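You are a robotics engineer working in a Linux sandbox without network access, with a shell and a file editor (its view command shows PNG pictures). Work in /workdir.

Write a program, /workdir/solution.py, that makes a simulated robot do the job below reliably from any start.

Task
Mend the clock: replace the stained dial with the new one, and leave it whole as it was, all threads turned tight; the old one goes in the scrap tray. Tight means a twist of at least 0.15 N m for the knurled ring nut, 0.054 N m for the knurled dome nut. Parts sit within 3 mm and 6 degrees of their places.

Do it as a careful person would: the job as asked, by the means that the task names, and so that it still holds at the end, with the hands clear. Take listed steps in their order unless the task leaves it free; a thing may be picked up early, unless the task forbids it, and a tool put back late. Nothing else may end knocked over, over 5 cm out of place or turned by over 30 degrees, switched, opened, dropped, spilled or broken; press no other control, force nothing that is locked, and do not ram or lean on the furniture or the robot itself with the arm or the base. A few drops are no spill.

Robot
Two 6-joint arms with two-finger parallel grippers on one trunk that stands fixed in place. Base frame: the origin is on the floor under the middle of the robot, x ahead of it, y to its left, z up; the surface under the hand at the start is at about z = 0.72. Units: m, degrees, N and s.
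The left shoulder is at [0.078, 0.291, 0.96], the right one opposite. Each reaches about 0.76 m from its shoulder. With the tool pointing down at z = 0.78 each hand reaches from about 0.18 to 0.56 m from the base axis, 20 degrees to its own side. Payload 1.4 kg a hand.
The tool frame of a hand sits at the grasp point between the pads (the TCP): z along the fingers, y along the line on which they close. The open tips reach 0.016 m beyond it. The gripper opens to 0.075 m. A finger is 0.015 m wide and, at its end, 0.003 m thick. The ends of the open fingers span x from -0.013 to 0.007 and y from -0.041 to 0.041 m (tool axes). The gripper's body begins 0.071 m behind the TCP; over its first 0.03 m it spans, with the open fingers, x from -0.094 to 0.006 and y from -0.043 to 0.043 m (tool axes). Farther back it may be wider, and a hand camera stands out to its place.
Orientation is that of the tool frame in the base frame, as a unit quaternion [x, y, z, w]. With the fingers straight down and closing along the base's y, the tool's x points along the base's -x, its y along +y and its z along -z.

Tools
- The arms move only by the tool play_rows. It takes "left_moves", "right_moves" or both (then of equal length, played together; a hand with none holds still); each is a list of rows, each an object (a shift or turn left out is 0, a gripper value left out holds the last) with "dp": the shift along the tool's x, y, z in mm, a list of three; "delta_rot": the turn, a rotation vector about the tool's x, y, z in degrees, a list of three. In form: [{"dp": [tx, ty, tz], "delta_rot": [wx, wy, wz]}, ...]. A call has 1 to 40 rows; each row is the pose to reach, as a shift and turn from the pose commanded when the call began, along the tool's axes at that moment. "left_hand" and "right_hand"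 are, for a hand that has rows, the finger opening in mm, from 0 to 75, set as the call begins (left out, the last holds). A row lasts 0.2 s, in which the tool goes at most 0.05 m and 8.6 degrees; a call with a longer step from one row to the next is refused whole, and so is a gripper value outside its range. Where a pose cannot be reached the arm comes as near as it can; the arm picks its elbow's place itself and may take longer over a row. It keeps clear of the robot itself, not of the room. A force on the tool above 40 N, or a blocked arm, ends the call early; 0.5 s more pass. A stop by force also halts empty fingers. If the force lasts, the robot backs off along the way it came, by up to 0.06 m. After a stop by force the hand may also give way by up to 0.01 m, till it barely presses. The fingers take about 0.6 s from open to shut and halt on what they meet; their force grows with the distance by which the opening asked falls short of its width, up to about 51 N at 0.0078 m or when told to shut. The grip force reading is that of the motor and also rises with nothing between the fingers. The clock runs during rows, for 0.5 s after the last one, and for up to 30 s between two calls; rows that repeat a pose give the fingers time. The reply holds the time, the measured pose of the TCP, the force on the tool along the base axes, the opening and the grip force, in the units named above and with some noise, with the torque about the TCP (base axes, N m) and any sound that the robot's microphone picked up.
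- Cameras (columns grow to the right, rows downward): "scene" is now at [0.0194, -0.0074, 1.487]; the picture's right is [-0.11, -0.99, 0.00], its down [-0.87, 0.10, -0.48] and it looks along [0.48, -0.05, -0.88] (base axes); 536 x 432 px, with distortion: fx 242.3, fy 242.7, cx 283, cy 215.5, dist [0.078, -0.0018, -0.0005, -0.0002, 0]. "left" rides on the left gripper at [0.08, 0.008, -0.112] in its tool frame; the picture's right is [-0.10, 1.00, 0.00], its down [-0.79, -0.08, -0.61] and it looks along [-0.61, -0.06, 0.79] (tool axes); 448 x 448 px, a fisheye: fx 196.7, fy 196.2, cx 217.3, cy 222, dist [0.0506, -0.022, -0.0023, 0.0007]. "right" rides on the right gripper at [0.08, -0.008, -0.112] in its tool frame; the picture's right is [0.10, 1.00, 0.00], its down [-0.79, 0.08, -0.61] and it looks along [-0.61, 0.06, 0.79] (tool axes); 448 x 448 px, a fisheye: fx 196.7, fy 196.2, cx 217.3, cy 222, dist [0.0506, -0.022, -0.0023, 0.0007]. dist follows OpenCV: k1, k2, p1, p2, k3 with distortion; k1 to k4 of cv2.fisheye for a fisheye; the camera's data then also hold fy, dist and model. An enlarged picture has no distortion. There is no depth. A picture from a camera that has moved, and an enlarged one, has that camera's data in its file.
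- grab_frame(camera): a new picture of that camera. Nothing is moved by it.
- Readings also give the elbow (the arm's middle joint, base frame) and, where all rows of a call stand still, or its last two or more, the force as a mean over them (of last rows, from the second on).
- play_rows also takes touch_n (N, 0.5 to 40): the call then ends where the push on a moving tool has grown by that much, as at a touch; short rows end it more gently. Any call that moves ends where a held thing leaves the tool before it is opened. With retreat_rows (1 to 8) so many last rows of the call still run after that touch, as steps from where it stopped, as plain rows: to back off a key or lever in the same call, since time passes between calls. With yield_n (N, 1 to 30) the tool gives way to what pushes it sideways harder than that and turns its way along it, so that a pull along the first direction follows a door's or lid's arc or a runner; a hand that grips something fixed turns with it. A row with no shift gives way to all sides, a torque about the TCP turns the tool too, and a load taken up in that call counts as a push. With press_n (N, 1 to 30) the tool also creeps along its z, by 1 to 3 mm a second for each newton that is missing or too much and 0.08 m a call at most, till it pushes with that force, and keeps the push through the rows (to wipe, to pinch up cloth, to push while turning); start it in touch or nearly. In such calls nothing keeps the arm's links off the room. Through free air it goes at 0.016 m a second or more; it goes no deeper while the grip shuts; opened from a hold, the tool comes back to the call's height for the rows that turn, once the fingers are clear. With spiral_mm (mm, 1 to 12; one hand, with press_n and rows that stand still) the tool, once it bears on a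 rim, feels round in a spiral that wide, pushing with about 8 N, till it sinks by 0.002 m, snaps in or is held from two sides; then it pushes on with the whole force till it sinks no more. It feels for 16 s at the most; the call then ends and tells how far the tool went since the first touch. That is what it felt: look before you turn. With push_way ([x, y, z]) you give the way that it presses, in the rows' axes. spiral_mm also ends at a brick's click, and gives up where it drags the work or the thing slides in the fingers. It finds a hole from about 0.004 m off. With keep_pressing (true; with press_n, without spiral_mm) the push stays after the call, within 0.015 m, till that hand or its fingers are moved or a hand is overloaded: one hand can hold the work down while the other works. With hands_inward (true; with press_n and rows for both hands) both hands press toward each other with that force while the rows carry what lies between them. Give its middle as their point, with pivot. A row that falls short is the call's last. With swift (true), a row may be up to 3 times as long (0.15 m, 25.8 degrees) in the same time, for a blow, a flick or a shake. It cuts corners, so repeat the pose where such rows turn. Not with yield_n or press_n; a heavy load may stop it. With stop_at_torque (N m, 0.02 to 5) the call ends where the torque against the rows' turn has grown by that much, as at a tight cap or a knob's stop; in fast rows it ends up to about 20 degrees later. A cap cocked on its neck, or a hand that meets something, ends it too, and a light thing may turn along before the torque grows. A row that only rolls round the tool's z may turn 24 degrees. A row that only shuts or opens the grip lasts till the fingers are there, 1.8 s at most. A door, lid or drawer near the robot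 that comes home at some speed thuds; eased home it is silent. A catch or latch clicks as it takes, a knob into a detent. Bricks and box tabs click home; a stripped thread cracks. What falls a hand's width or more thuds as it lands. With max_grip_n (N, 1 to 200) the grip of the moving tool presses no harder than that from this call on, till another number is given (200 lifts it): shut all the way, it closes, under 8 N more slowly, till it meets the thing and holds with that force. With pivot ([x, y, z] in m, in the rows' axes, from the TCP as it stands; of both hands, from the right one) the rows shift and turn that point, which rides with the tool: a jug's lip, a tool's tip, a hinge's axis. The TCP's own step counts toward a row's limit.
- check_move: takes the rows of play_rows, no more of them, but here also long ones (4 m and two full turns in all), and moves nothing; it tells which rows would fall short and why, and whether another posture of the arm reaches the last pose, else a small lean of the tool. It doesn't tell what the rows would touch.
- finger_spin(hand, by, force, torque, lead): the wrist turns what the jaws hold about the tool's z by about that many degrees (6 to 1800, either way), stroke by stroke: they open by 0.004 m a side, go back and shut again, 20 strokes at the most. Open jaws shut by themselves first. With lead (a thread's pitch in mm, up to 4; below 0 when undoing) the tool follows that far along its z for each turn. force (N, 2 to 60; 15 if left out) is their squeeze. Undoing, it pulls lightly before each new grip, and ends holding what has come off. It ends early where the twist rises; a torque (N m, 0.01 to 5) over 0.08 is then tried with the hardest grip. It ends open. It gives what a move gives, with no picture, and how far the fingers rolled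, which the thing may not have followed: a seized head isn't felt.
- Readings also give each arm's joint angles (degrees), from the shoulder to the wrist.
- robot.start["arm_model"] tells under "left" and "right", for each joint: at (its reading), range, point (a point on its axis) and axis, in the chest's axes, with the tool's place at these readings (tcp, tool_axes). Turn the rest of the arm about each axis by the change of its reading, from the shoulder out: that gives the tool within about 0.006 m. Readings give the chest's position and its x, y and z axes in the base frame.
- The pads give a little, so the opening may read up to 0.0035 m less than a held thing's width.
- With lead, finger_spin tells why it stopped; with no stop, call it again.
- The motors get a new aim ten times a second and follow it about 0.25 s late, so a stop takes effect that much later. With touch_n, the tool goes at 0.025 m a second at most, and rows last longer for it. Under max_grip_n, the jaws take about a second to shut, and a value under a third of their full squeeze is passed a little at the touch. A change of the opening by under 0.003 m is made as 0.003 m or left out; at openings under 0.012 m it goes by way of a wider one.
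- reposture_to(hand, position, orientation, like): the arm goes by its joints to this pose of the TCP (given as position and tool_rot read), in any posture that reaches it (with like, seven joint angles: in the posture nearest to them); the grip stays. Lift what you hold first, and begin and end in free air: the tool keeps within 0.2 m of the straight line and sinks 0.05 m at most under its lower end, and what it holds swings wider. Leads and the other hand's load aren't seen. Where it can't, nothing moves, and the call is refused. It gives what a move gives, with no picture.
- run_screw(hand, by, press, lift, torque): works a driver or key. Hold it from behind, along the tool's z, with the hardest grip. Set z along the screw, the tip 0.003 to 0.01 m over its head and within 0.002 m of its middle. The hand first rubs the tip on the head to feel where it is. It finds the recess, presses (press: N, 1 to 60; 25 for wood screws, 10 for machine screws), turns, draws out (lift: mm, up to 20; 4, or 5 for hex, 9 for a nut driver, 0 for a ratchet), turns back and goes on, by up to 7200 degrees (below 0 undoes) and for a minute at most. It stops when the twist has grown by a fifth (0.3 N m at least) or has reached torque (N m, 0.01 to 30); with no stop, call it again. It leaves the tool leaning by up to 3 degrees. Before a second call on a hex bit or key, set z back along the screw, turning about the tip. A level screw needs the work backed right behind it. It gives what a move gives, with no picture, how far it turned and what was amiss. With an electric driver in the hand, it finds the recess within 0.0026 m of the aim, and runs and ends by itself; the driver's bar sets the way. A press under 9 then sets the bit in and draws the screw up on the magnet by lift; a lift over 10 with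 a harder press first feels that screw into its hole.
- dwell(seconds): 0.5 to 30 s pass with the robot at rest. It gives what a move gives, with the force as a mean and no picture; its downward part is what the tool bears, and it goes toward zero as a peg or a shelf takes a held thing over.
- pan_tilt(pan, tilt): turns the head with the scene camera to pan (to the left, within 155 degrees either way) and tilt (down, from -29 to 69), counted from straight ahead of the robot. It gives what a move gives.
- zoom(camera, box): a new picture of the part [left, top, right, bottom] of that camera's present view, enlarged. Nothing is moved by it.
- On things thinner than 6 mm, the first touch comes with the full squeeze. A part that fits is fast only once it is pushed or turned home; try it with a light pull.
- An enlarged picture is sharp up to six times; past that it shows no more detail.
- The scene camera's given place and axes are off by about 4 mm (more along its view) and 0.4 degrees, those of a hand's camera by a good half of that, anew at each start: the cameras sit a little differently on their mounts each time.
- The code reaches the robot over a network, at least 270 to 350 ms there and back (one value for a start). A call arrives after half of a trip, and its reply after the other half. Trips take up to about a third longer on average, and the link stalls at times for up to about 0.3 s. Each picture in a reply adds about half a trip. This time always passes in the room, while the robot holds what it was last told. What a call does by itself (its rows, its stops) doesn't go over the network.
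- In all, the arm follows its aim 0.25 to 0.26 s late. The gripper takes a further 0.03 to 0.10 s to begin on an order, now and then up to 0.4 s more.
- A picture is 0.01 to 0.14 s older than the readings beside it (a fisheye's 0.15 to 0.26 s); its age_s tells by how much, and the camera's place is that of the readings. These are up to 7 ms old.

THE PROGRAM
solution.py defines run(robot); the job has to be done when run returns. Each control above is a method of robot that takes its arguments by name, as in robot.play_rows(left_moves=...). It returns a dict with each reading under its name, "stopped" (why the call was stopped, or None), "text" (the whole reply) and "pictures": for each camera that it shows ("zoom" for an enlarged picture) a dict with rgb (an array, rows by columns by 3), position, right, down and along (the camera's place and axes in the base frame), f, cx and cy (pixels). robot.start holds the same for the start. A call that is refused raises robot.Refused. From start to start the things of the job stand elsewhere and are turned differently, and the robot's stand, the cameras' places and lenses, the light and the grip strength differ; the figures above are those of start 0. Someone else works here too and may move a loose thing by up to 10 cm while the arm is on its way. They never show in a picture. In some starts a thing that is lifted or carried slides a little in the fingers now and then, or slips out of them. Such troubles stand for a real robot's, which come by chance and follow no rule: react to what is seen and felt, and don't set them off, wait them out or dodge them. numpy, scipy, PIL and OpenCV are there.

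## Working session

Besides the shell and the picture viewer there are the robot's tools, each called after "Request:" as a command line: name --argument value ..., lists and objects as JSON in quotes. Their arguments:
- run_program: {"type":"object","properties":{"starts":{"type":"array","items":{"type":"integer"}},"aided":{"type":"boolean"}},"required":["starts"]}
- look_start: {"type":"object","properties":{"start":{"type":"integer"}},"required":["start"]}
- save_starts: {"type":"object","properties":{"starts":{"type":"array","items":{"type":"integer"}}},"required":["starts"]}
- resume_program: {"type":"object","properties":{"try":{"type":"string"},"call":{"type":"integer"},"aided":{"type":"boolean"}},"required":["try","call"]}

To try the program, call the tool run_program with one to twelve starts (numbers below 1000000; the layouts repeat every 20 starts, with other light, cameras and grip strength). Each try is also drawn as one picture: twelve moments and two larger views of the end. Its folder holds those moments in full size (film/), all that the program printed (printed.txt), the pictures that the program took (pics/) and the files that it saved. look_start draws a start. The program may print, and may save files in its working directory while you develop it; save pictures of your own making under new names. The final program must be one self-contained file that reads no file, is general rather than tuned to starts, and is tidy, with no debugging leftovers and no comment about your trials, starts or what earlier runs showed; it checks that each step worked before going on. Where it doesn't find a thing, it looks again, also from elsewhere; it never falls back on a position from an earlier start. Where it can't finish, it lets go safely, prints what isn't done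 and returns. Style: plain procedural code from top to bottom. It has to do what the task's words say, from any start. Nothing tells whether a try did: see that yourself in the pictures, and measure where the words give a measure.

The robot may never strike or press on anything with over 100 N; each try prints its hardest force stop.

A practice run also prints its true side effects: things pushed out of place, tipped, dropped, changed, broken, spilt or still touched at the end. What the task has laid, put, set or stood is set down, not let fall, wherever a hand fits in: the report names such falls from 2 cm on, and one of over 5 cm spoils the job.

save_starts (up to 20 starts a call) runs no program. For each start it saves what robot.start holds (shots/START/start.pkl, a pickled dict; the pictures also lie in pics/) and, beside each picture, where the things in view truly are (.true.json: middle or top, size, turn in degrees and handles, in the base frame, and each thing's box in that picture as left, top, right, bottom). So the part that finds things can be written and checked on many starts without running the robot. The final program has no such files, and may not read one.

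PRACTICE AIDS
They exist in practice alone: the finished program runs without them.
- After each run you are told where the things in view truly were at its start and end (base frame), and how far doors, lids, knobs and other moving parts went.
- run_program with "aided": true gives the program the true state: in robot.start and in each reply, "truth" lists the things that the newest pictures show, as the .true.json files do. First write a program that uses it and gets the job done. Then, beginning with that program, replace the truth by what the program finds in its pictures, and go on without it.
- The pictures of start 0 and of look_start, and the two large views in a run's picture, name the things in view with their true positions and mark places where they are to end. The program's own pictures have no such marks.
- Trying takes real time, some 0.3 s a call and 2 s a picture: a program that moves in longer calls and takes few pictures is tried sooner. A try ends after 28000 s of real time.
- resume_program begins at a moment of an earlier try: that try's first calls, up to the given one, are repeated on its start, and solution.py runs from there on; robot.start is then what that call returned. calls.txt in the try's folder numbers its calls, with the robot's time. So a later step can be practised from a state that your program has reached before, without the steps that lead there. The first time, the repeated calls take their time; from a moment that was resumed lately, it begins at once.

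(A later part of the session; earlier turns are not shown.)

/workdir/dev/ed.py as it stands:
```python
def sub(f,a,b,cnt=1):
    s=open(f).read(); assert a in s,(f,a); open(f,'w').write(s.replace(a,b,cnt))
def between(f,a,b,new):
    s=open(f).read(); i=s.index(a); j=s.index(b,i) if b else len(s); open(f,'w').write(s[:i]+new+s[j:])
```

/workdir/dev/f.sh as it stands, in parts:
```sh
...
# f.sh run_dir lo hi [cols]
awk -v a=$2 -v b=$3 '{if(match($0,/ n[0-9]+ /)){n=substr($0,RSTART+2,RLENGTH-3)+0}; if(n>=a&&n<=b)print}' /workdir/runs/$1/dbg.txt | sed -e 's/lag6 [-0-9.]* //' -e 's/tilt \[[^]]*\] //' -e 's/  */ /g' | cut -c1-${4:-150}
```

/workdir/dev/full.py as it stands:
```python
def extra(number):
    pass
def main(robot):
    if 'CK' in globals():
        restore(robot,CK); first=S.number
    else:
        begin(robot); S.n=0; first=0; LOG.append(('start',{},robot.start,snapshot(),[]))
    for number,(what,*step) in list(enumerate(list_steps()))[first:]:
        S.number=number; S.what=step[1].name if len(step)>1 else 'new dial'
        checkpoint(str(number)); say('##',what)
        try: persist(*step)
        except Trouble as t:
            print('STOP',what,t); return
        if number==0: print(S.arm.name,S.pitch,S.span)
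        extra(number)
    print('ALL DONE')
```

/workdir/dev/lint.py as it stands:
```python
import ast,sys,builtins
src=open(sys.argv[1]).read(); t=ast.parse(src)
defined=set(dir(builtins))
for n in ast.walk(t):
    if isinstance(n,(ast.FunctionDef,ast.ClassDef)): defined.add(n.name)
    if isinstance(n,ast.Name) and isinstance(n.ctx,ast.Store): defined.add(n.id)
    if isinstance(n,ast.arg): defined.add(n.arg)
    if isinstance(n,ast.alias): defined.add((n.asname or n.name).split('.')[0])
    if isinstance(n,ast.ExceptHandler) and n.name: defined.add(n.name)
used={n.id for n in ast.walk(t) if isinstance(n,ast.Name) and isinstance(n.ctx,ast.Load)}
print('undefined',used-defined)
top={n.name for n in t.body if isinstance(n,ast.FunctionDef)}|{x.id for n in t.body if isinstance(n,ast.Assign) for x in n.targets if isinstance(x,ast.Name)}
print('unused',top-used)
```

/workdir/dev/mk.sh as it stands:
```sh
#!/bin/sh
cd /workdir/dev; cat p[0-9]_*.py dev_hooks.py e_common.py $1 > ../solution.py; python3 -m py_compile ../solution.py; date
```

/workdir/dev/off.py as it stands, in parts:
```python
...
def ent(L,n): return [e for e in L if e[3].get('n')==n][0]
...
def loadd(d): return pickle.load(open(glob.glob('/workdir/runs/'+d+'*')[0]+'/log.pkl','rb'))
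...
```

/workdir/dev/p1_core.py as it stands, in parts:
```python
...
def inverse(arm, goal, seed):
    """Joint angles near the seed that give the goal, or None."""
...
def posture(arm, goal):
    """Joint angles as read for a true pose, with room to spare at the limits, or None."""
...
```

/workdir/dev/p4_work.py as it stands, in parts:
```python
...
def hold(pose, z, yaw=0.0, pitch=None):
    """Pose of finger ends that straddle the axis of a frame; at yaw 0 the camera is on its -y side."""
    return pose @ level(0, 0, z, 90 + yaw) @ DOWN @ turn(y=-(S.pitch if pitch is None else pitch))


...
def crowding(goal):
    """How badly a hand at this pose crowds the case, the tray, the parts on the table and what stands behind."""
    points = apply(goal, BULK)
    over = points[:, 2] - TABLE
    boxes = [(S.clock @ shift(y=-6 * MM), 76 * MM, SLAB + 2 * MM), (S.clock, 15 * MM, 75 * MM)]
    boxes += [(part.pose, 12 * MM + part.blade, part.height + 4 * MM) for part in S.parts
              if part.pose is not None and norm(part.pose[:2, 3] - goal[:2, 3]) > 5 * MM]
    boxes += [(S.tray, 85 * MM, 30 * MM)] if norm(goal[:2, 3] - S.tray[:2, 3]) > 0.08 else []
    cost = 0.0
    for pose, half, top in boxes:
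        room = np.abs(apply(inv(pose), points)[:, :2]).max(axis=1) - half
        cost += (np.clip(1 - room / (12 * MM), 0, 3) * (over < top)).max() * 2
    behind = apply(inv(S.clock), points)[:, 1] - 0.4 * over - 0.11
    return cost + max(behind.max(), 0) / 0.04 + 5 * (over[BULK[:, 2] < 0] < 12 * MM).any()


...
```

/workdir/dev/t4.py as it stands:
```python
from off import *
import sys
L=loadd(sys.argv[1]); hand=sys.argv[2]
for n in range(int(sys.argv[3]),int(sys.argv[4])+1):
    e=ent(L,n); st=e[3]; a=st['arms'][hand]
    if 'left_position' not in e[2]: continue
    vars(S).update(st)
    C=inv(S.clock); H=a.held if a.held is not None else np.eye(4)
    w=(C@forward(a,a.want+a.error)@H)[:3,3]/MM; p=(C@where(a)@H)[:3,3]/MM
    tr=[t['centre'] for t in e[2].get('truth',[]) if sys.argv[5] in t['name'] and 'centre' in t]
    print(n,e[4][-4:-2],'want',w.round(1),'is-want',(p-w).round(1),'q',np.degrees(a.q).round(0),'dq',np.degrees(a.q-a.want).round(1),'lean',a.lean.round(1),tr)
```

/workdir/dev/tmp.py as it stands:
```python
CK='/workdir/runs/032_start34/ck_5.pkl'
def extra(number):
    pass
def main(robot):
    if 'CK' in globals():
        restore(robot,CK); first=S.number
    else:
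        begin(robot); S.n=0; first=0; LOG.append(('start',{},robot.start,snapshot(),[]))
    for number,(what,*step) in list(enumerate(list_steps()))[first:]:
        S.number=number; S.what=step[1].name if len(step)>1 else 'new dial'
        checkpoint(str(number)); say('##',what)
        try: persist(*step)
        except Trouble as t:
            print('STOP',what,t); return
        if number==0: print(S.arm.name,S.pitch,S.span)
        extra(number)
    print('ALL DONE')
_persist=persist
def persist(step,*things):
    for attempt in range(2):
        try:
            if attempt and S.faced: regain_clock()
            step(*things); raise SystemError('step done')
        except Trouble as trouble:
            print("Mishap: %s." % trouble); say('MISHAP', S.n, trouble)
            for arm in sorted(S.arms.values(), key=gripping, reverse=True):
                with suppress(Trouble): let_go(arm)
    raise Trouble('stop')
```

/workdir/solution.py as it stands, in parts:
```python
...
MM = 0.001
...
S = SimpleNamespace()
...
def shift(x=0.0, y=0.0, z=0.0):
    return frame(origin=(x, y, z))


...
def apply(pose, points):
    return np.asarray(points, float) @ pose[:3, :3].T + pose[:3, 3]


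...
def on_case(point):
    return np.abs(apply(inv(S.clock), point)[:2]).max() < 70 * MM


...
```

View /workdir/pics/a.png

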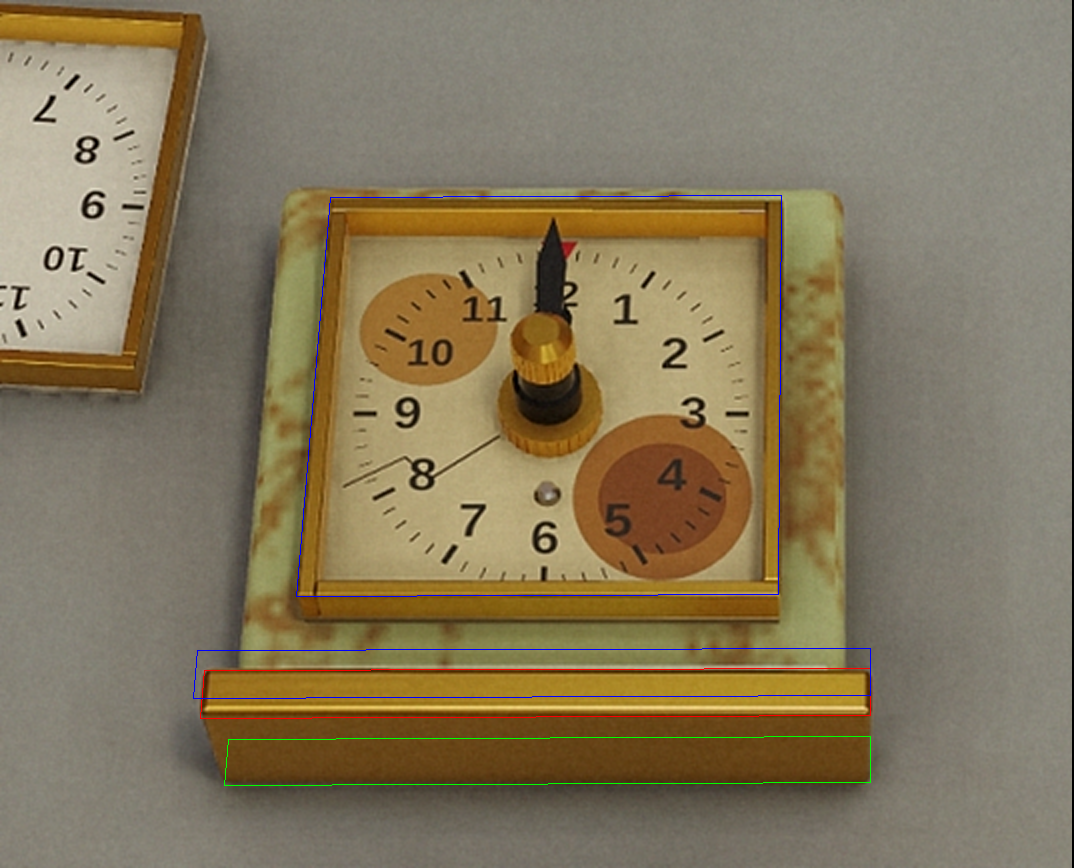

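```bash
cd /workdir/dev; cat > edit.py <<'EOF'
from ed import *
sub('p4_work.py','''    boxes += [(S.tray, 85''','''    boxes += [] if on_case(goal[:3, 3]) else [(S.clock @ shift(y=-76 * MM), (76 * MM, 6 * MM), 38 * MM)]
    boxes += [(S.tray, 85''')
sub('p4_work.py','room = np.abs(apply(inv(pose), points)[:, :2]).max(axis=1) - half','room = (np.abs(apply(inv(pose), points)[:, :2]) - half).max(axis=1)')
sub('p4_work.py','crowds the case, the tray,','crowds the case, its plinth, the tray,')
sub('p4_work.py','the parts on the table and what stands behind','the parts and what stands behind')
EOF
python3 edit.py; cat full.py > tmp.py; ./mk.sh tmp.py; python3 lint.py ../solution.py; cat > final.py <<'EOF'
import glob,re,ast
s=''.join(open(f).read() for f in sorted(glob.glob('/workdir/dev/p[0-9]_*.py')))
s=''.join(l for l in s.splitlines(True) if not re.match(r'\s*(dbg|say)\(',l))
ast.parse(s); open('/workdir/solution.py','w').write(s)
print(len(s.splitlines()),'lines; longest',max(map(len,s.splitlines())))
EOF
```

```text
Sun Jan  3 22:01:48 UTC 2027
undefined {'CK'}
unused {'truth', 'run', 'st', 'snap'}
```

Request:
run_program --starts '[17,34,21,24,26,27,28,29,31,32,33,36]' --aided true

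```text
start 17: the program ran to its end; ended at 690 s after 531 calls; force stops 0; side effects: clock case was pushed out of place; necklace stone was pushed out of place; clock scrap was pushed out of place; necklace stone was pushed out of place; picture: runs/036_start17/film.png
truly, at the start (base frame, m): new dial middle [0.553, 0.216, 0.727], turned 87.0 degrees; knurled ring nut middle [0.47, 0.06, 0.757], turned -90.0 degrees; stained dial middle [0.47, 0.06, 0.757], turned -90.0 degrees; scrap tray top [0.54, -0.2, 0.724], turned -90.0 degrees; onyx clock case middle [0.464, 0.06, 0.752], turned -90.0 degrees; scrap tray middle [0.54, -0.2, 0.734], turned -90.0 degrees; round gem middle [0.47, -0.41, 0.726], turned -90.0 degrees
truly, at the end (base frame, m): new dial middle [0.553, 0.216, 0.727], turned 87.0 degrees; knurled ring nut middle [0.437, -0.222, 0.757], turned -106.0 degrees; hour hand middle [0.448, -0.226, 0.765], turned -106.0 degrees; minute hand middle [0.365, 0.161, 0.724], turned -91.0 degrees; stained dial middle [0.437, -0.222, 0.757], turned -106.0 degrees; scrap tray top [0.529, -0.383, 0.724], turned -63.0 degrees; drop gem middle [0.398, -0.479, 0.726], turned 60.0 degrees; small round gem middle [0.461, -0.513, 0.726], turned -173.0 degrees; rose attar vial middle [0.46, 0.545, 0.75], turned -78.0 degrees; onyx clock case middle [0.431, -0.221, 0.752], turned -106.0 degrees; khus attar vial middle [0.41, 0.625, 0.75], turned -55.0 degrees; scrap tray middle [0.529, -0.383, 0.734], turned -63.0 degrees; round gem middle [0.509, -0.527, 0.726], turned -150.0 degrees; square gem middle [0.548, -0.495, 0.726], turned -91.0 degrees; necklace setting block middle [0.47, -0.68, 0.736], turned -90.0 degrees; jasmine attar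 vial middle [0.54, 0.625, 0.75], turned -110.0 degrees
left 0 (-138, 78)
Mishap: a pose is beyond the left arm's reach.
Mishap: a pose is beyond the left arm's reach.
Mishap: a pose is beyond the left arm's reach.
Mishap: a pose is beyond the left arm's reach.
Mishap: a pose is beyond the left arm's reach.
Mishap: a pose is beyond the left arm's reach.
Mishap: a pose is beyond the left arm's reach.
STOP take the hour hand off too many mishaps

start 34: the program ran to its end; ended at 1392 s after 632 calls; force stops 0; side effects: none; picture: runs/036_start34/film.png
truly, at the start (base frame, m): new dial middle [0.615, 0.016, 0.727], turned -5.0 degrees; knurled ring nut middle [0.47, -0.14, 0.757], turned -90.0 degrees; stained dial middle [0.47, -0.14, 0.757], turned -90.0 degrees; scrap tray top [0.54, -0.4, 0.724], turned -90.0 degrees; onyx clock case middle [0.464, -0.14, 0.752], turned -90.0 degrees; scrap tray middle [0.54, -0.4, 0.734], turned -90.0 degrees; round gem middle [0.47, -0.61, 0.726], turned -90.0 degrees; rose attar vial middle [0.46, 0.345, 0.75], turned -78.0 degrees; drop gem middle [0.398, -0.679, 0.726], turned 60.0 degrees; small round gem middle [0.47, -0.68, 0.726], turned -90.0 degrees
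truly, at the end (base frame, m): new dial middle [0.469, -0.141, 0.757], turned -89.0 degrees; knurled ring nut middle [0.469, -0.141, 0.757], turned -4.0 degrees; hour hand middle [0.481, -0.14, 0.765], turned -86.0 degrees; minute hand middle [0.489, -0.14, 0.774], turned -87.0 degrees; knurled dome nut middle [0.469, -0.141, 0.784], turned 8.0 degrees; stained dial middle [0.553, -0.396, 0.731], turned -180.0 degrees; scrap tray top [0.54, -0.4, 0.724], turned -90.0 degrees; khus attar vial middle [0.41, 0.425, 0.75], turned -55.0 degrees; rose attar vial middle [0.46, 0.345, 0.75], turned -78.0 degrees; jasmine attar vial middle [0.54, 0.425, 0.75], turned -110.0 degrees; attar gift stand middle [0.49, 0.605, 0.732], turned -90.0 degrees; scrap tray middle [0.54, -0.4, 0.734], turned -90.0 degrees; round gem middle [0.47, -0.61, 0.726], turned -90.0 degrees; drop gem middle [0.398, -0.679, 0.726], turned 60.0 degrees; onyx clock case middle [0.463, -0.141, 0.752], turned -90.0 degrees; small round gem middle [0.47, -0.68, 0.726], turned -90.0 degrees
right 0 (-90, 132)
ALL DONE

start 21: the program ran to its end; ended at 1362 s after 592 calls; force stops 0; side effects: none; picture: runs/036_start21/film.png
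truly, at the start (base frame, m): new dial middle [0.557, 0.153, 0.727], turned 165.0 degrees; knurled ring nut middle [0.42, -0.04, 0.757], turned -90.0 degrees; hour hand middle [0.432, -0.04, 0.765], turned -90.0 degrees; minute hand middle [0.439, -0.04, 0.774], turned -90.0 degrees; knurled dome nut middle [0.42, -0.04, 0.784], turned -90.0 degrees; stained dial middle [0.42, -0.04, 0.757], turned -90.0 degrees; scrap tray top [0.49, -0.3, 0.724], turned -90.0 degrees; onyx clock case middle [0.414, -0.04, 0.752], turned -90.0 degrees; scrap tray middle [0.49, -0.3, 0.734], turned -90.0 degrees; rose attar vial middle [0.41, 0.445, 0.75], turned -78.0 degrees
truly, at the end (base frame, m): new dial middle [0.42, -0.039, 0.757], turned -90.0 degrees; knurled ring nut middle [0.42, -0.04, 0.757], turned -45.0 degrees; hour hand middle [0.431, -0.04, 0.765], turned -91.0 degrees; minute hand middle [0.439, -0.04, 0.774], turned -89.0 degrees; knurled dome nut middle [0.42, -0.04, 0.784], turned -46.0 degrees; stained dial middle [0.501, -0.299, 0.731], turned 180.0 degrees; scrap tray top [0.49, -0.3, 0.724], turned -90.0 degrees; rose attar vial middle [0.41, 0.445, 0.75], turned -78.0 degrees; khus attar vial middle [0.36, 0.525, 0.75], turned -55.0 degrees; round gem middle [0.42, -0.51, 0.726], turned -90.0 degrees; drop gem middle [0.348, -0.579, 0.726], turned 60.0 degrees; small round gem middle [0.42, -0.58, 0.726], turned -90.0 degrees; scrap tray middle [0.49, -0.3, 0.734], turned -90.0 degrees; jasmine attar vial middle [0.49, 0.525, 0.75], turned -110.0 degrees; square gem middle [0.49, -0.58, 0.726], turned -110.0 degrees; attar gift stand middle [0.44, 0.705, 0.732], turned -90.0 degrees
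right 0 (-72, 144)
ALL DONE

start 24: the program ran to its end; ended at 1172 s after 498 calls; force stops 0; side effects: none; picture: runs/036_start24/film.png
truly, at the start (base frame, m): new dial middle [0.275, 0.202, 0.727], turned 134.0 degrees; knurled ring nut middle [0.32, -0.09, 0.757], turned -90.0 degrees; hour hand middle [0.332, -0.09, 0.765], turned -90.0 degrees; minute hand middle [0.339, -0.09, 0.774], turned -90.0 degrees; knurled dome nut middle [0.32, -0.09, 0.784], turned -90.0 degrees; stained dial middle [0.32, -0.09, 0.757], turned -90.0 degrees; scrap tray top [0.39, -0.35, 0.724], turned -90.0 degrees; onyx clock case middle [0.314, -0.09, 0.752], turned -90.0 degrees; scrap tray middle [0.39, -0.35, 0.734], turned -90.0 degrees; leaflet middle [0.667, -0.14, 0.853], turned -80.0 degrees; round gem middle [0.32, -0.56, 0.726], turned -90.0 degrees; rose attar vial middle [0.31, 0.395, 0.75], turned -78.0 degrees
truly, at the end (base frame, m): new dial middle [0.32, -0.09, 0.757], turned -91.0 degrees; knurled ring nut middle [0.319, -0.09, 0.757], turned 10.0 degrees; hour hand middle [0.331, -0.089, 0.765], turned -89.0 degrees; minute hand middle [0.339, -0.09, 0.774], turned -91.0 degrees; knurled dome nut middle [0.319, -0.09, 0.784], turned 10.0 degrees; stained dial middle [0.399, -0.348, 0.731], turned 89.0 degrees; scrap tray top [0.39, -0.35, 0.724], turned -90.0 degrees; rose attar vial middle [0.31, 0.395, 0.75], turned -78.0 degrees; khus attar vial middle [0.26, 0.475, 0.75], turned -55.0 degrees; scrap tray middle [0.39, -0.35, 0.734], turned -90.0 degrees; jasmine attar vial middle [0.39, 0.475, 0.75], turned -110.0 degrees; round gem middle [0.32, -0.56, 0.726], turned -90.0 degrees; drop gem middle [0.248, -0.629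, 0.726], turned 60.0 degrees; small round gem middle [0.32, -0.63, 0.726], turned -90.0 degrees; attar gift stand middle [0.34, 0.655, 0.732], turned -90.0 degrees; square gem middle [0.39, -0.63, 0.726], turned -110.0 degrees
right 0 (-72, 150)
ALL DONE

start 26: the program ran to its end; ended at 1317 s after 542 calls; force stops 0; side effects: none; picture: runs/036_start26/film.png
truly, at the start (base frame, m): new dial middle [0.351, 0.104, 0.727], turned -52.0 degrees; knurled ring nut middle [0.37, -0.14, 0.757], turned -90.0 degrees; hour hand middle [0.382, -0.14, 0.765], turned -90.0 degrees; minute hand middle [0.389, -0.14, 0.774], turned -90.0 degrees; knurled dome nut middle [0.37, -0.14, 0.784], turned -90.0 degrees; stained dial middle [0.37, -0.14, 0.757], turned -90.0 degrees; scrap tray top [0.44, -0.4, 0.724], turned -90.0 degrees; onyx clock case middle [0.364, -0.14, 0.752], turned -90.0 degrees; scrap tray middle [0.44, -0.4, 0.734], turned -90.0 degrees; round gem middle [0.37, -0.61, 0.726], turned -90.0 degrees; rose attar vial middle [0.36, 0.345, 0.75], turned -78.0 degrees; leaflet middle [0.699, -0.038, 0.853], turned -79.0 degrees; small round gem middle [0.37, -0.68, 0.726], turned -90.0 degrees; drop gem middle [0.298, -0.679, 0.726], turned 60.0 degrees
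truly, at the end (base frame, m): new dial middle [0.37, -0.14, 0.757], turned -90.0 degrees; knurled ring nut middle [0.37, -0.14, 0.757], turned -10.0 degrees; hour hand middle [0.381, -0.139, 0.765], turned -89.0 degrees; minute hand middle [0.389, -0.14, 0.774], turned -90.0 degrees; knurled dome nut middle [0.37, -0.14, 0.784], turned 7.0 degrees; stained dial middle [0.452, -0.399, 0.731], turned 89.0 degrees; scrap tray top [0.44, -0.4, 0.724], turned -90.0 degrees; khus attar vial middle [0.31, 0.425, 0.75], turned -55.0 degrees; rose attar vial middle [0.36, 0.345, 0.75], turned -78.0 degrees; jasmine attar vial middle [0.44, 0.425, 0.75], turned -110.0 degrees; scrap tray middle [0.44, -0.4, 0.734], turned -90.0 degrees; attar gift stand middle [0.39, 0.605, 0.732], turned -90.0 degrees; round gem middle [0.37, -0.61, 0.726], turned -90.0 degrees; onyx clock case middle [0.364, -0.14, 0.752], turned -90.0 degrees; drop gem middle [0.298, -0.679, 0.726], turned 60.0 degrees; small round gem middle [0.37, -0.68, 0.726], turned -90.0 degrees
right 0 (-84, 138)
ALL DONE

start 27: the program ran to its end; ended at 1384 s after 587 calls; force stops 0; side effects: none; picture: runs/036_start27/film.png
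truly, at the start (base frame, m): new dial middle [0.445, 0.212, 0.727], turned -76.0 degrees; knurled ring nut middle [0.42, -0.04, 0.757], turned -90.0 degrees; hour hand middle [0.432, -0.04, 0.765], turned -90.0 degrees; minute hand middle [0.439, -0.04, 0.774], turned -90.0 degrees; knurled dome nut middle [0.42, -0.04, 0.784], turned -90.0 degrees; stained dial middle [0.42, -0.04, 0.757], turned -90.0 degrees; scrap tray top [0.49, -0.3, 0.724], turned -90.0 degrees; onyx clock case middle [0.414, -0.04, 0.752], turned -90.0 degrees; scrap tray middle [0.49, -0.3, 0.734], turned -90.0 degrees; rose attar vial middle [0.41, 0.445, 0.75], turned -78.0 degrees; round gem middle [0.42, -0.51, 0.726], turned -90.0 degrees
truly, at the end (base frame, m): new dial middle [0.42, -0.04, 0.757], turned -89.0 degrees; knurled ring nut middle [0.42, -0.04, 0.757], turned -6.0 degrees; hour hand middle [0.431, -0.04, 0.765], turned -88.0 degrees; minute hand middle [0.439, -0.04, 0.774], turned -89.0 degrees; knurled dome nut middle [0.42, -0.04, 0.784], turned -51.0 degrees; stained dial middle [0.496, -0.296, 0.731], turned -180.0 degrees; scrap tray top [0.49, -0.3, 0.724], turned -90.0 degrees; rose attar vial middle [0.41, 0.445, 0.75], turned -78.0 degrees; khus attar vial middle [0.36, 0.525, 0.75], turned -55.0 degrees; round gem middle [0.42, -0.51, 0.726], turned -90.0 degrees; drop gem middle [0.348, -0.579, 0.726], turned 60.0 degrees; small round gem middle [0.42, -0.58, 0.726], turned -90.0 degrees; scrap tray middle [0.49, -0.3, 0.734], turned -90.0 degrees; jasmine attar vial middle [0.49, 0.525, 0.75], turned -110.0 degrees; square gem middle [0.49, -0.58, 0.726], turned -110.0 degrees; attar gift stand middle [0.44, 0.705, 0.732], turned -90.0 degrees
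right 0 (-72, 144)
ALL DONE

start 28: the program ran to its end; ended at 1345 s after 596 calls; force stops 0; side effects: none; picture: runs/036_start28/film.png
truly, at the start (base frame, m): new dial middle [0.533, 0.198, 0.727], turned 11.0 degrees; knurled ring nut middle [0.42, -0.04, 0.757], turned -90.0 degrees; hour hand middle [0.432, -0.04, 0.765], turned -90.0 degrees; knurled dome nut middle [0.42, -0.04, 0.784], turned -90.0 degrees; stained dial middle [0.42, -0.04, 0.757], turned -90.0 degrees; scrap tray top [0.49, -0.3, 0.724], turned -90.0 degrees; onyx clock case middle [0.414, -0.04, 0.752], turned -90.0 degrees; scrap tray middle [0.49, -0.3, 0.734], turned -90.0 degrees; rose attar vial middle [0.41, 0.445, 0.75], turned -78.0 degrees
truly, at the end (base frame, m): new dial middle [0.421, -0.039, 0.757], turned -90.0 degrees; knurled ring nut middle [0.42, -0.039, 0.757], turned -1.0 degrees; hour hand middle [0.432, -0.04, 0.765], turned -90.0 degrees; minute hand middle [0.439, -0.039, 0.774], turned -89.0 degrees; knurled dome nut middle [0.42, -0.039, 0.784], turned -47.0 degrees; stained dial middle [0.501, -0.292, 0.731], turned -89.0 degrees; scrap tray top [0.49, -0.3, 0.724], turned -90.0 degrees; rose attar vial middle [0.41, 0.445, 0.75], turned -78.0 degrees; khus attar vial middle [0.36, 0.525, 0.75], turned -55.0 degrees; round gem middle [0.42, -0.51, 0.726], turned -90.0 degrees; drop gem middle [0.348, -0.579, 0.726], turned 60.0 degrees; small round gem middle [0.42, -0.58, 0.726], turned -90.0 degrees; scrap tray middle [0.49, -0.3, 0.734], turned -90.0 degrees; jasmine attar vial middle [0.49, 0.525, 0.75], turned -110.0 degrees; square gem middle [0.49, -0.58, 0.726], turned -110.0 degrees; attar gift stand middle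 [0.44, 0.705, 0.732], turned -90.0 degrees
right 0 (-72, 144)
Mishap: the hour hand is not where it was.
ALL DONE

start 29: the program ran to its end; ended at 1332 s after 591 calls; force stops 0; side effects: none; picture: runs/036_start29/film.png
truly, at the start (base frame, m): new dial middle [0.434, 0.178, 0.727], turned -106.0 degrees; knurled ring nut middle [0.42, -0.04, 0.757], turned -90.0 degrees; hour hand middle [0.432, -0.04, 0.765], turned -90.0 degrees; minute hand middle [0.439, -0.04, 0.774], turned -90.0 degrees; knurled dome nut middle [0.42, -0.04, 0.784], turned -90.0 degrees; stained dial middle [0.42, -0.04, 0.757], turned -90.0 degrees; scrap tray top [0.49, -0.3, 0.724], turned -90.0 degrees; onyx clock case middle [0.414, -0.04, 0.752], turned -90.0 degrees; scrap tray middle [0.49, -0.3, 0.734], turned -90.0 degrees; round gem middle [0.42, -0.51, 0.726], turned -90.0 degrees
truly, at the end (base frame, m): new dial middle [0.421, -0.04, 0.757], turned -91.0 degrees; knurled ring nut middle [0.42, -0.04, 0.757], turned -47.0 degrees; hour hand middle [0.432, -0.04, 0.765], turned -91.0 degrees; minute hand middle [0.439, -0.04, 0.774], turned -89.0 degrees; knurled dome nut middle [0.42, -0.04, 0.784], turned -48.0 degrees; stained dial middle [0.5, -0.299, 0.731], turned -180.0 degrees; scrap tray top [0.49, -0.3, 0.724], turned -90.0 degrees; rose attar vial middle [0.41, 0.445, 0.75], turned -78.0 degrees; khus attar vial middle [0.36, 0.525, 0.75], turned -55.0 degrees; round gem middle [0.42, -0.51, 0.726], turned -90.0 degrees; drop gem middle [0.348, -0.579, 0.726], turned 60.0 degrees; small round gem middle [0.42, -0.58, 0.726], turned -90.0 degrees; scrap tray middle [0.49, -0.3, 0.734], turned -90.0 degrees; jasmine attar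 vial middle [0.49, 0.525, 0.75], turned -110.0 degrees; square gem middle [0.49, -0.58, 0.726], turned -110.0 degrees; attar gift stand middle [0.44, 0.705, 0.732], turned -90.0 degrees
right 0 (-72, 144)
ALL DONE

start 31: the program ran to its end; ended at 1290 s after 576 calls; force stops 0; side effects: none; picture: runs/036_start31/film.png
truly, at the start (base frame, m): new dial middle [0.441, 0.205, 0.727], turned 166.0 degrees; knurled ring nut middle [0.42, -0.04, 0.757], turned -90.0 degrees; hour hand middle [0.432, -0.04, 0.765], turned -90.0 degrees; minute hand middle [0.439, -0.04, 0.774], turned -90.0 degrees; knurled dome nut middle [0.42, -0.04, 0.784], turned -90.0 degrees; stained dial middle [0.42, -0.04, 0.757], turned -90.0 degrees; scrap tray top [0.49, -0.3, 0.724], turned -90.0 degrees; onyx clock case middle [0.414, -0.04, 0.752], turned -90.0 degrees; scrap tray middle [0.49, -0.3, 0.734], turned -90.0 degrees; leaflet middle [0.643, 0.046, 0.853], turned -96.0 degrees; rose attar vial middle [0.41, 0.445, 0.75], turned -78.0 degrees; round gem middle [0.42, -0.51, 0.726], turned -90.0 degrees; khus attar vial middle [0.36, 0.525, 0.75], turned -55.0 degrees; jasmine attar vial middle [0.49, 0.525, 0.75], turned -110.0 degrees
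truly, at the end (base frame, m): new dial middle [0.42, -0.039, 0.757], turned -91.0 degrees; knurled ring nut middle [0.42, -0.04, 0.757], turned -47.0 degrees; hour hand middle [0.431, -0.04, 0.765], turned -90.0 degrees; minute hand middle [0.439, -0.04, 0.774], turned -89.0 degrees; knurled dome nut middle [0.42, -0.04, 0.784], turned -49.0 degrees; stained dial middle [0.503, -0.297, 0.731], turned 180.0 degrees; scrap tray top [0.49, -0.3, 0.724], turned -90.0 degrees; rose attar vial middle [0.41, 0.445, 0.75], turned -78.0 degrees; khus attar vial middle [0.36, 0.525, 0.75], turned -55.0 degrees; round gem middle [0.42, -0.51, 0.726], turned -90.0 degrees; drop gem middle [0.348, -0.579, 0.726], turned 60.0 degrees; small round gem middle [0.42, -0.58, 0.726], turned -90.0 degrees; scrap tray middle [0.49, -0.3, 0.734], turned -90.0 degrees; jasmine attar vial middle [0.49, 0.525, 0.75], turned -110.0 degrees; square gem middle [0.49, -0.58, 0.726], turned -110.0 degrees; attar gift stand middle [0.44, 0.705, 0.732], turned -90.0 degrees
right 0 (-72, 144)
ALL DONE

start 32: the program ran to its end; ended at 1381 s after 611 calls; force stops 0; side effects: none; picture: runs/036_start32/film.png
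truly, at the start (base frame, m): new dial middle [0.578, 0.222, 0.727], turned 133.0 degrees; knurled ring nut middle [0.42, -0.04, 0.757], turned -90.0 degrees; hour hand middle [0.432, -0.04, 0.765], turned -90.0 degrees; minute hand middle [0.439, -0.04, 0.774], turned -90.0 degrees; knurled dome nut middle [0.42, -0.04, 0.784], turned -90.0 degrees; stained dial middle [0.42, -0.04, 0.757], turned -90.0 degrees; scrap tray top [0.49, -0.3, 0.724], turned -90.0 degrees; onyx clock case middle [0.414, -0.04, 0.752], turned -90.0 degrees; scrap tray middle [0.49, -0.3, 0.734], turned -90.0 degrees; round gem middle [0.42, -0.51, 0.726], turned -90.0 degrees; rose attar vial middle [0.41, 0.445, 0.75], turned -78.0 degrees; leaflet middle [0.779, -0.099, 0.853], turned -87.0 degrees
truly, at the end (base frame, m): new dial middle [0.421, -0.039, 0.757], turned -89.0 degrees; knurled ring nut middle [0.42, -0.039, 0.757], turned -36.0 degrees; hour hand middle [0.432, -0.039, 0.765], turned -87.0 degrees; minute hand middle [0.439, -0.039, 0.774], turned -89.0 degrees; knurled dome nut middle [0.42, -0.039, 0.784], turned -49.0 degrees; stained dial middle [0.501, -0.297, 0.731], turned -179.0 degrees; scrap tray top [0.49, -0.3, 0.724], turned -90.0 degrees; rose attar vial middle [0.41, 0.445, 0.75], turned -78.0 degrees; khus attar vial middle [0.36, 0.525, 0.75], turned -55.0 degrees; round gem middle [0.42, -0.51, 0.726], turned -90.0 degrees; drop gem middle [0.348, -0.579, 0.726], turned 60.0 degrees; small round gem middle [0.42, -0.58, 0.726], turned -90.0 degrees; scrap tray middle [0.49, -0.3, 0.734], turned -90.0 degrees; jasmine attar vial middle [0.49, 0.525, 0.75], turned -110.0 degrees; square gem middle [0.49, -0.58, 0.726], turned -110.0 degrees;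 attar gift stand middle [0.44, 0.705, 0.732], turned -90.0 degrees
right 0 (-72, 144)
ALL DONE

start 33: the program ran to its end; ended at 1541 s after 710 calls; force stops 0; side effects: none; picture: runs/036_start33/film.png
truly, at the start (base frame, m): new dial middle [0.459, 0.29, 0.727], turned 125.0 degrees; knurled ring nut middle [0.42, -0.04, 0.757], turned -90.0 degrees; hour hand middle [0.432, -0.04, 0.765], turned -90.0 degrees; minute hand middle [0.439, -0.04, 0.774], turned -90.0 degrees; knurled dome nut middle [0.42, -0.04, 0.784], turned -90.0 degrees; stained dial middle [0.42, -0.04, 0.757], turned -90.0 degrees; scrap tray top [0.49, -0.3, 0.724], turned -90.0 degrees; onyx clock case middle [0.414, -0.04, 0.752], turned -90.0 degrees; scrap tray middle [0.49, -0.3, 0.734], turned -90.0 degrees; rose attar vial middle [0.41, 0.445, 0.75], turned -78.0 degrees
truly, at the end (base frame, m): new dial middle [0.42, -0.041, 0.757], turned -90.0 degrees; knurled ring nut middle [0.419, -0.04, 0.757], turned -45.0 degrees; hour hand middle [0.431, -0.04, 0.765], turned -89.0 degrees; minute hand middle [0.439, -0.04, 0.774], turned -89.0 degrees; knurled dome nut middle [0.419, -0.04, 0.784], turned -9.0 degrees; stained dial middle [0.509, -0.296, 0.731], turned 180.0 degrees; scrap tray top [0.49, -0.3, 0.724], turned -90.0 degrees; khus attar vial middle [0.36, 0.525, 0.75], turned -55.0 degrees; rose attar vial middle [0.41, 0.445, 0.75], turned -78.0 degrees; round gem middle [0.42, -0.51, 0.726], turned -90.0 degrees; drop gem middle [0.348, -0.579, 0.726], turned 60.0 degrees; small round gem middle [0.42, -0.58, 0.726], turned -90.0 degrees; scrap tray middle [0.49, -0.3, 0.734], turned -90.0 degrees; jasmine attar vial middle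 [0.49, 0.525, 0.75], turned -110.0 degrees; square gem middle [0.49, -0.58, 0.726], turned -110.0 degrees; attar gift stand middle [0.44, 0.705, 0.732], turned -90.0 degrees
right 0 (-72, 144)
Mishap: the dome nut is not where it was.
ALL DONE

start 36: the program ran to its end; ended at 1380 s after 608 calls; force stops 0; side effects: none; picture: runs/036_start36/film.png
truly, at the start (base frame, m): new dial middle [0.425, 0.152, 0.727], turned 112.0 degrees; knurled ring nut middle [0.37, -0.09, 0.757], turned -90.0 degrees; hour hand middle [0.382, -0.09, 0.765], turned -90.0 degrees; minute hand middle [0.389, -0.09, 0.774], turned -90.0 degrees; knurled dome nut middle [0.37, -0.09, 0.784], turned -90.0 degrees; stained dial middle [0.37, -0.09, 0.757], turned -90.0 degrees; scrap tray top [0.44, -0.35, 0.724], turned -90.0 degrees; onyx clock case middle [0.364, -0.09, 0.752], turned -90.0 degrees; scrap tray middle [0.44, -0.35, 0.734], turned -90.0 degrees; leaflet middle [0.65, 0.008, 0.853], turned -98.0 degrees; round gem middle [0.37, -0.56, 0.726], turned -90.0 degrees; rose attar vial middle [0.36, 0.395, 0.75], turned -78.0 degrees
truly, at the end (base frame, m): new dial middle [0.37, -0.09, 0.757], turned -89.0 degrees; knurled ring nut middle [0.37, -0.09, 0.757], turned -94.0 degrees; hour hand middle [0.381, -0.09, 0.765], turned -89.0 degrees; minute hand middle [0.389, -0.09, 0.774], turned -89.0 degrees; knurled dome nut middle [0.37, -0.09, 0.784], turned -50.0 degrees; stained dial middle [0.446, -0.342, 0.731], turned -1.0 degrees; scrap tray top [0.44, -0.35, 0.724], turned -90.0 degrees; rose attar vial middle [0.36, 0.395, 0.75], turned -78.0 degrees; khus attar vial middle [0.31, 0.475, 0.75], turned -55.0 degrees; jasmine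 attar vial middle [0.44, 0.475, 0.75], turned -110.0 degrees; round gem middle [0.37, -0.56, 0.726], turned -90.0 degrees; scrap tray middle [0.44, -0.35, 0.734], turned -90.0 degrees; drop gem middle [0.298, -0.629, 0.726], turned 60.0 degrees; small round gem middle [0.37, -0.63, 0.726], turned -90.0 degrees; attar gift stand middle [0.39, 0.655, 0.732], turned -90.0 degrees; square gem middle [0.44, -0.63, 0.726], turned -110.0 degrees
right 0 (-72, 144)
Mishap: the dial is out of sight.
ALL DONE
```

```bash
cd /workdir; grep -n "checkpoint\|MISHAP" runs/036_start17/dbg.txt | cut -c1-100; awk '/## take the hour/{f=1} f' runs/036_start17/dbg.txt | sed -e 's/lag6 [-0-9.]* //' -e 's/  */ /g' | cut -c1-190 | head -42
```

```text
1:== checkpoint 0 call 0
6:== checkpoint 1 call 11
45:== checkpoint 2 call 84
58:== checkpoint 3 call 105
74:MISHAP 134 a pose is beyond the left arm's reach
118:MISHAP 202 a pose is beyond the left arm's reach
163:MISHAP 268 a pose is beyond the left arm's reach
206:MISHAP 332 a pose is beyond the left arm's reach
250:MISHAP 397 a pose is beyond the left arm's reach
294:MISHAP 462 a pose is beyond the left arm's reach
339:MISHAP 528 a pose is beyond the left arm's reach
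## take the hour hand off
 look n107 [ 2.34 -1.11 -0.68] [-0.08 0.11 -0.27]
 look n109 [1.22 1.22 0.35] [ 0.14 -0.15 -0.04]
 look n111 [ 0.38 -1.07 -0.7 ] [-0.16 -0. -0.05]
 look n113 [0.14 0.02 0.12] [-0.01 -0.04 0.03]
pull n115 t248 [-0.4 -0.2 10.8] tilt [-0.3 -0.3] gap 14.7 F [-0.3, 0.9, -6.7] T 0.00 8 9.6 [0.464, 0.06] yaw -90.0 tilt 0 z 0.72
pull n116 t250 [-0.5 -0.4 11. ] tilt [-0.3 -0.3] gap 14.7 F [-0.3, 1.7, -7.3] T 0.00 12 9.6 [0.464, 0.06] yaw -90.0 tilt 0 z 0.72
pull n117 t251 [-0.6 -0.1 11.1] tilt [-0.3 -0.4] gap 14.7 F [-6.8, 3.0, -8.3] T 0.01 16 9.6 [0.464, 0.06] yaw -90.0 tilt 0 z 0.72
pull n118 t252 [-0.5 -0.1 11.2] tilt [-0.3 -0.5] gap 14.7 F [-5.8, 3.2, -11.8] T 0.04 20 9.6 [0.464, 0.06] yaw -90.0 tilt 0 z 0.72
 look n124 [ 7.28 6.53 -1.4 ] [ 0.08 0.05 -0.87]
 look n126 [1.99 2.35 0.49] [-0.02 -0.08 -0.35]
 look n128 [ 0.15 -0.03 -0.58] [ 0.02 -0.06 -0.04]
 look n130 [-0.15 -0.23 0.1 ] [-0.01 0.08 0.01]
land n132 t276 [27.5 -0.4 2.8] tilt [-41.5 -0.4] gap 0.0 F [-3.8, -1.8, 3.8] T 0.03 7
holder n134 t281 [31. -2.3 -4.4] tilt [-40.7 -0.7] gap 0.0 F [-1.2, 1.3, 21.4] T 0.01 [0.464, 0.06] yaw -90.0 tilt 0 z 0.72
MISHAP 134 a pose is beyond the left arm's reach
 dial n138 border 0.32 stains 0.34 [ 431.2 -209.09 748.63]
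 tile hour hand n145 0.48 [ 0.47 -0.28 0.75]
 tile hour hand n146 0.48 [0.32 0.11 0.72]
 tile hour hand n147 0.11 [ 0.41 -0.11 0.72]
 tile hour hand n148 0.55 [ 0.37 -0.11 0.72]
 tile hour hand n149 0.67 [ 0.47 -0.31 0.72]
 tile hour hand n150 0.58 [ 0.15 -0.43 0.72]
 tile hour hand n151 0.71 [ 0.35 -0.48 0.72]
 tile hour hand n154 0.54 [ 0.47 -0.28 0.75]
 tile hour hand n155 0.49 [0.32 0.1 0.72]
 tile hour hand n156 0.04 [0.44 0.01 0.72]
 tile hour hand n157 0.53 [ 0.36 -0.13 0.72]
 tile hour hand n158 0.65 [ 0.47 -0.31 0.72]
 tile hour hand n159 0.61 [ 0.15 -0.44 0.72]
 tile hour hand n160 0.69 [ 0.34 -0.48 0.72]
 tile hour hand n163 0.46 [ 0.4 -0.14 0.75]
 tile hour hand n164 0.48 [0.33 0.11 0.72]
 tile hour hand n165 0.17 [ 0.42 -0.11 0.72]
 tile hour hand n166 0.55 [ 0.38 -0.11 0.72]
 tile hour hand n167 0.68 [ 0.47 -0.3 0.72]
 tile hour hand n168 0.58 [ 0.15 -0.41 0.72]
 tile hour hand n169 0.71 [ 0.35 -0.47 0.72]
 tile hour hand n172 0.47 [ 0.4 -0.15 0.75]
 tile hour hand n173 0.49 [0.32 0.11 0.72]
 tile hour hand n174 0.12 [ 0.41 -0.11 0.72]
 tile hour hand n175 0.54 [ 0.36 -0.12 0.72]
```

```bash
cd /workdir/dev; python3 t4.py 036_start17 left 104 123 "case" | cut -c1-170; python3 t4.py 036_start17 right 122 138 "case" | cut -c1-200; cat > a1.py <<'EOF'
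from off import *
import traceback
L=loadd('036_start17')
for n in (105,134):
    e=ent(L,n); vars(S).update(e[3]); a=S.arm
    a.error,a.offset=S.reckoning; print(np.degrees(a.error),a.offset/MM)
    for z in (30,40,50,60):
        g=hold(S.clock,z*MM); q=posture(a,g); q2=inverse(a,g,np.radians([27,61,48,72,90,27.]))
        print(z,None if q is None else np.degrees(q),None if q2 is None else np.degrees(q2))
for n in (134,135,136,137): e=ent(L,n); print(n,e[0],e[4],[k for k in e[1]])
EOF
python3 a1.py
```

```text
105 ['park', 'rise'] want [-100.5 -124.1   45. ] is-want [0.1 0.  2.8] q [ 23.  29. 106.  46.  91.  22.] dq [-0.  -0.5 -0.   0.4 -0.   0.1] lean [-0.2 -1.  -1.   1.  -1. 
106 ['tug', 'come_over'] want [-0. -0. 60.] is-want [-0.3 -1.2  1.2] q [28. 70. 29. 83. 91. 26.] dq [-0.  -0.2  0.2  0.2 -0.2 -0.2] lean [ 1.  1. -1.  1.  1.  1.] [[0.464
108 ['pull', 'tug'] want [-0. -0. 40.] is-want [0.7 1.1 0.6] q [28. 71. 32. 78. 91. 27.] dq [-0.   0.6 -1.3  0.7 -0.   0.1] lean [ 1.  1.  1. -1.  1.  1.] [[0.464, 0.06, 
110 ['tug', 'home'] want [-0. -0. 10.] is-want [1.6 0.5 2.6] q [29. 71. 37. 73. 91. 27.] dq [ 0.1  0.1 -0.8  0.5 -0.   0.2] lean [ 1.   1.   1.  -1.   0.5  0.9] [[0.464, 
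112 ['tug', 'home'] want [-0. -0. 10.] is-want [ 0.4 -0.3 -0.1] q [29. 71. 38. 72. 91. 27.] dq [ 0.  -0.   0.1 -0.1 -0.   0.1] lean [ 1.  1.  1. -1. -0.  1.] [[0.464, 0.0
114 ['tug', 'grip_part'] want [-0.1 -0.   9.9] is-want [ 0.1 -0.2 -0.2] q [29. 71. 38. 72. 91. 27.] dq [ 0.1 -0.   0.1 -0.1  0.1  0.1] lean [ 1.  1.  1. -1. -0.  1.] [[0.
115 ['pull', 'tug'] want [-0. -0. 18.] is-want [-0.4 -0.2 -7.2] q [28. 72. 37. 73. 91. 27.] dq [-0.   1.1 -0.4 -0.2  0.1  0.1] lean [ 1.  -1.  -1.   1.  -0.3  1. ] [[0.46
116 ['pull', 'tug'] want [-0. -0. 22.] is-want [ -0.5  -0.4 -11. ] q [28. 72. 37. 73. 91. 27.] dq [-0.   1.2  0.2 -0.9  0.1  0.1] lean [ 1.  -1.  -1.   1.  -0.3  1. ] [[0
117 ['pull', 'tug'] want [-0. -0. 26.] is-want [ -0.6  -0.1 -14.9] q [28. 72. 36. 73. 91. 27.] dq [-0.   1.5  0.5 -1.5  0.1  0.1] lean [ 1.  -1.  -1.   1.  -0.3  1. ] [[0
118 ['pull', 'tug'] want [-0. -0. 30.] is-want [ -0.5  -0.1 -18.8] q [28. 72. 36. 74. 91. 27.] dq [-0.   1.9  0.6 -1.9  0.1  0.1] lean [ 1.  -1.  -1.   1.  -0.3  1. ] [[0
119 ['pull', 'tug'] want [-0. -0. 10.] is-want [ 0.3 -0.1 -0.4] q [29. 72. 38. 72. 91. 27.] dq [ 0.1  0.4 -0.6  0.4  0.1  0.1] lean [ 1.   1.   1.  -1.  -0.3  1. ] [[0.46
120 ['tug', 'release'] want [-0. -0. 10.] is-want [-0.4 -0.8 -2.8] q [29. 72. 38. 72. 91. 27.] dq [ 0.   0.3  0.  -0.1  0.1  0.1] lean [ 1.   1.   1.  -1.  -0.3  1. ] [[0
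121 ['tug', 'rise'] want [-0.3 -0.7 45. ] is-want [-0.6 -0.2 -6.4] q [29. 71. 32. 79. 92. 27.] dq [-0.   0.4  0.7 -0.8  0.1 -0. ] lean [ 1.   0.1 -1.   1.   0.7  1. ] [[0
122 ['make_way', 'rest'] want [-326.7 -211.8  137. ] is-want [-1.5  0.9  0.5] q [-22.   1. 120.  60.  92.   0.] dq [ 0.  -0.2  0.  -0.3  0.2 -0.6] lean [-1.  -1.   1.  -1
123 ['pull', 'hold_down'] want [-326.7 -211.8  137. ] is-want [-1.4  0.9  0.4] q [-22.   1. 120.  60.  91.   0.] dq [ 0.  -0.2  0.  -0.3  0.2 -0.6] lean [-1.  -1.   1.  -
122 ['make_way', 'rest'] want [ 473.3 -214.3  137. ] is-want [ 0.8 -0.7  0.6] q [-27.  -0. 122.  58.  91.  -3.] dq [ 0.3 -0.4  0.2 -0.1  0.6 -0.3] lean [-1. -1.  1. -1.  1. -1.] [[0.464, 0.06, 0.752]]
123 ['pull', 'hold_down'] want [31. -0. 70.] is-want [ 0.4  1.8 -1.1] q [25. 54. 72. 31. 50. 34.] dq [-0.1  0.1  0.1 -0.5  0.2  0.2] lean [ 1.  1. -1. -1. -1.  1.] [[0.464, 0.06, 0.752]]
125 ['pull', 'hold_down'] want [31. -0. 25.] is-want [-0.6 -1.6  0.1] q [25. 59. 74. 24. 50. 34.] dq [ 0.2 -0.1  0.1  0.2  0.2 -0. ] lean [-1.   1.   1.  -1.  -1.  -0.3] [[0.464, 0.06, 0.752]]
127 ['hold_down', 'home'] want [31. -0.  8.] is-want [ 0.1 -2.5 -0.9] q [24. 61. 74. 22. 50. 34.] dq [ 0.1 -0.1  0.3  0.2  0.1 -0. ] lean [-1.   1.   0.3 -1.  -0.5  0. ] [[0.464, 0.06, 0.752]]
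129 ['hold_down', 'home'] want [31. -0.  8.] is-want [-0.2 -1.2 -0.5] q [24. 61. 74. 22. 50. 34.] dq [ 0.1 -0.2  0.6 -0.5  0.   0.1] lean [-1.   1.   0.8 -1.   0.1  0.2] [[0.464, 0.06, 0.752]]
131 ['hold_down', 'land'] want [31. -0. -3.] is-want [-0.2 -1.1  5.8] q [24. 62. 74. 21. 50. 34.] dq [-0.1 -0.8  0.5  0.1 -0.6  0.4] lean [-0.9  1.   0.9 -1.  -0.4  0.4] [[0.464, 0.06, 0.752]]
132 ['hold_down', 'land'] want [31. -0. -7.] is-want [-3.5 -0.4  9.8] q [24. 63. 73. 20. 49. 34.] dq [ 0.  -0.7 -0.2  0.3 -1.4  0.5] lean [-0.9  1.   0.5 -1.  -0.4  0.4] [[0.464, 0.06, 0.752]]
133 ['hold_down', 'land'] want [32.6 -3.6 -8.6] is-want [-4.9  3.4 11.4] q [24. 63. 73. 21. 49. 35.] dq [-0.1 -0.7 -0.4 -0.5 -1.5  0.8] lean [-0.8  1.   1.   1.   0.   1. ] [[0.464, 0.06, 0.752]]
134 ['pull', 'hold_down'] want [  96.5  -50.2 -109.9] is-want [-65.5  47.9 105.5] q [24. 63. 73. 21. 50. 34.] dq [  0.   -7.2  -4.   -4.8 -15.3   3.4] lean [-1.  1.  1.  1.  1. -1.] [[0.464, 0.06, 0.7
135 ['let_go', 'release'] want [  96.5  -50.2 -109.9] is-want [-65.5  47.7 105.4] q [24. 63. 73. 21. 50. 34.] dq [  0.   -7.2  -4.   -4.8 -15.3   3.4] lean [-1.  1.  1.  1.  1. -1.] [[0.464, 0.06, 0.7
136 ['make_way', 'rest'] want [ 473.3 -214.3  137. ] is-want [-0.4  1.5  0.1] q [-29.   1. 121.  58.  90.  -3.] dq [ 0.1  0.  -0.1 -0.1 -0.2 -0.2] lean [-1. -1.  1.  1.  1. -1.] [[0.431, -0.221, 0.752
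[-0.8  -0.02 -0.03 -1.39 -1.45  0.83] [-14.1   12.02  -1.6 ]
30 [28.05 69.68 36.6  75.17 91.45 26.59] [27.25 69.66 36.56 73.78 90.   27.43]
40 [28.05 69.54 34.61 77.3  91.45 26.59] [27.25 69.52 34.57 75.91 90.   27.43]
50 [28.05 69.64 32.15 79.66 91.45 26.59] [27.25 69.61 32.11 78.28 90.   27.43]
60 [28.05 70.07 29.01 82.37 91.45 26.59] [27.25 70.05 28.96 80.99 90.   27.43]
[-1.   -0.09 -0.04 -1.43 -1.52  0.9 ] [-14.21  13.39  -1.54]
30 [28.38 70.17 35.8  75.6  91.51 26.66] [27.38 70.07 35.76 74.17 90.   27.55]
40 [28.38 70.06 33.74 77.77 91.51 26.66] [27.38 69.97 33.69 76.34 90.   27.55]
50 [28.38 70.22 31.16 80.19 91.51 26.66] [27.38 70.12 31.11 78.77 90.   27.55]
60 None [27.38 70.67 27.75 81.58 90.   27.55]
134 play_rows ['persist', 'take_off', 'pull', 'hold_down', 'press', 'play'] ['right_moves']
135 play_rows ['persist', 'let_go', 'release', 'fingers', 'play'] ['left_hand', 'left_moves']
136 play_rows ['persist', 'regain_clock', 'stand_back', 'make_way', 'rest', 'travel', 'play'] ['swift', 'right_hand', 'right_moves']
137 grab_frame ['persist', 'regain_clock', 'find_clock', 'search', 'scan', 'turn_head', 'take_overview'] ['camera']
```

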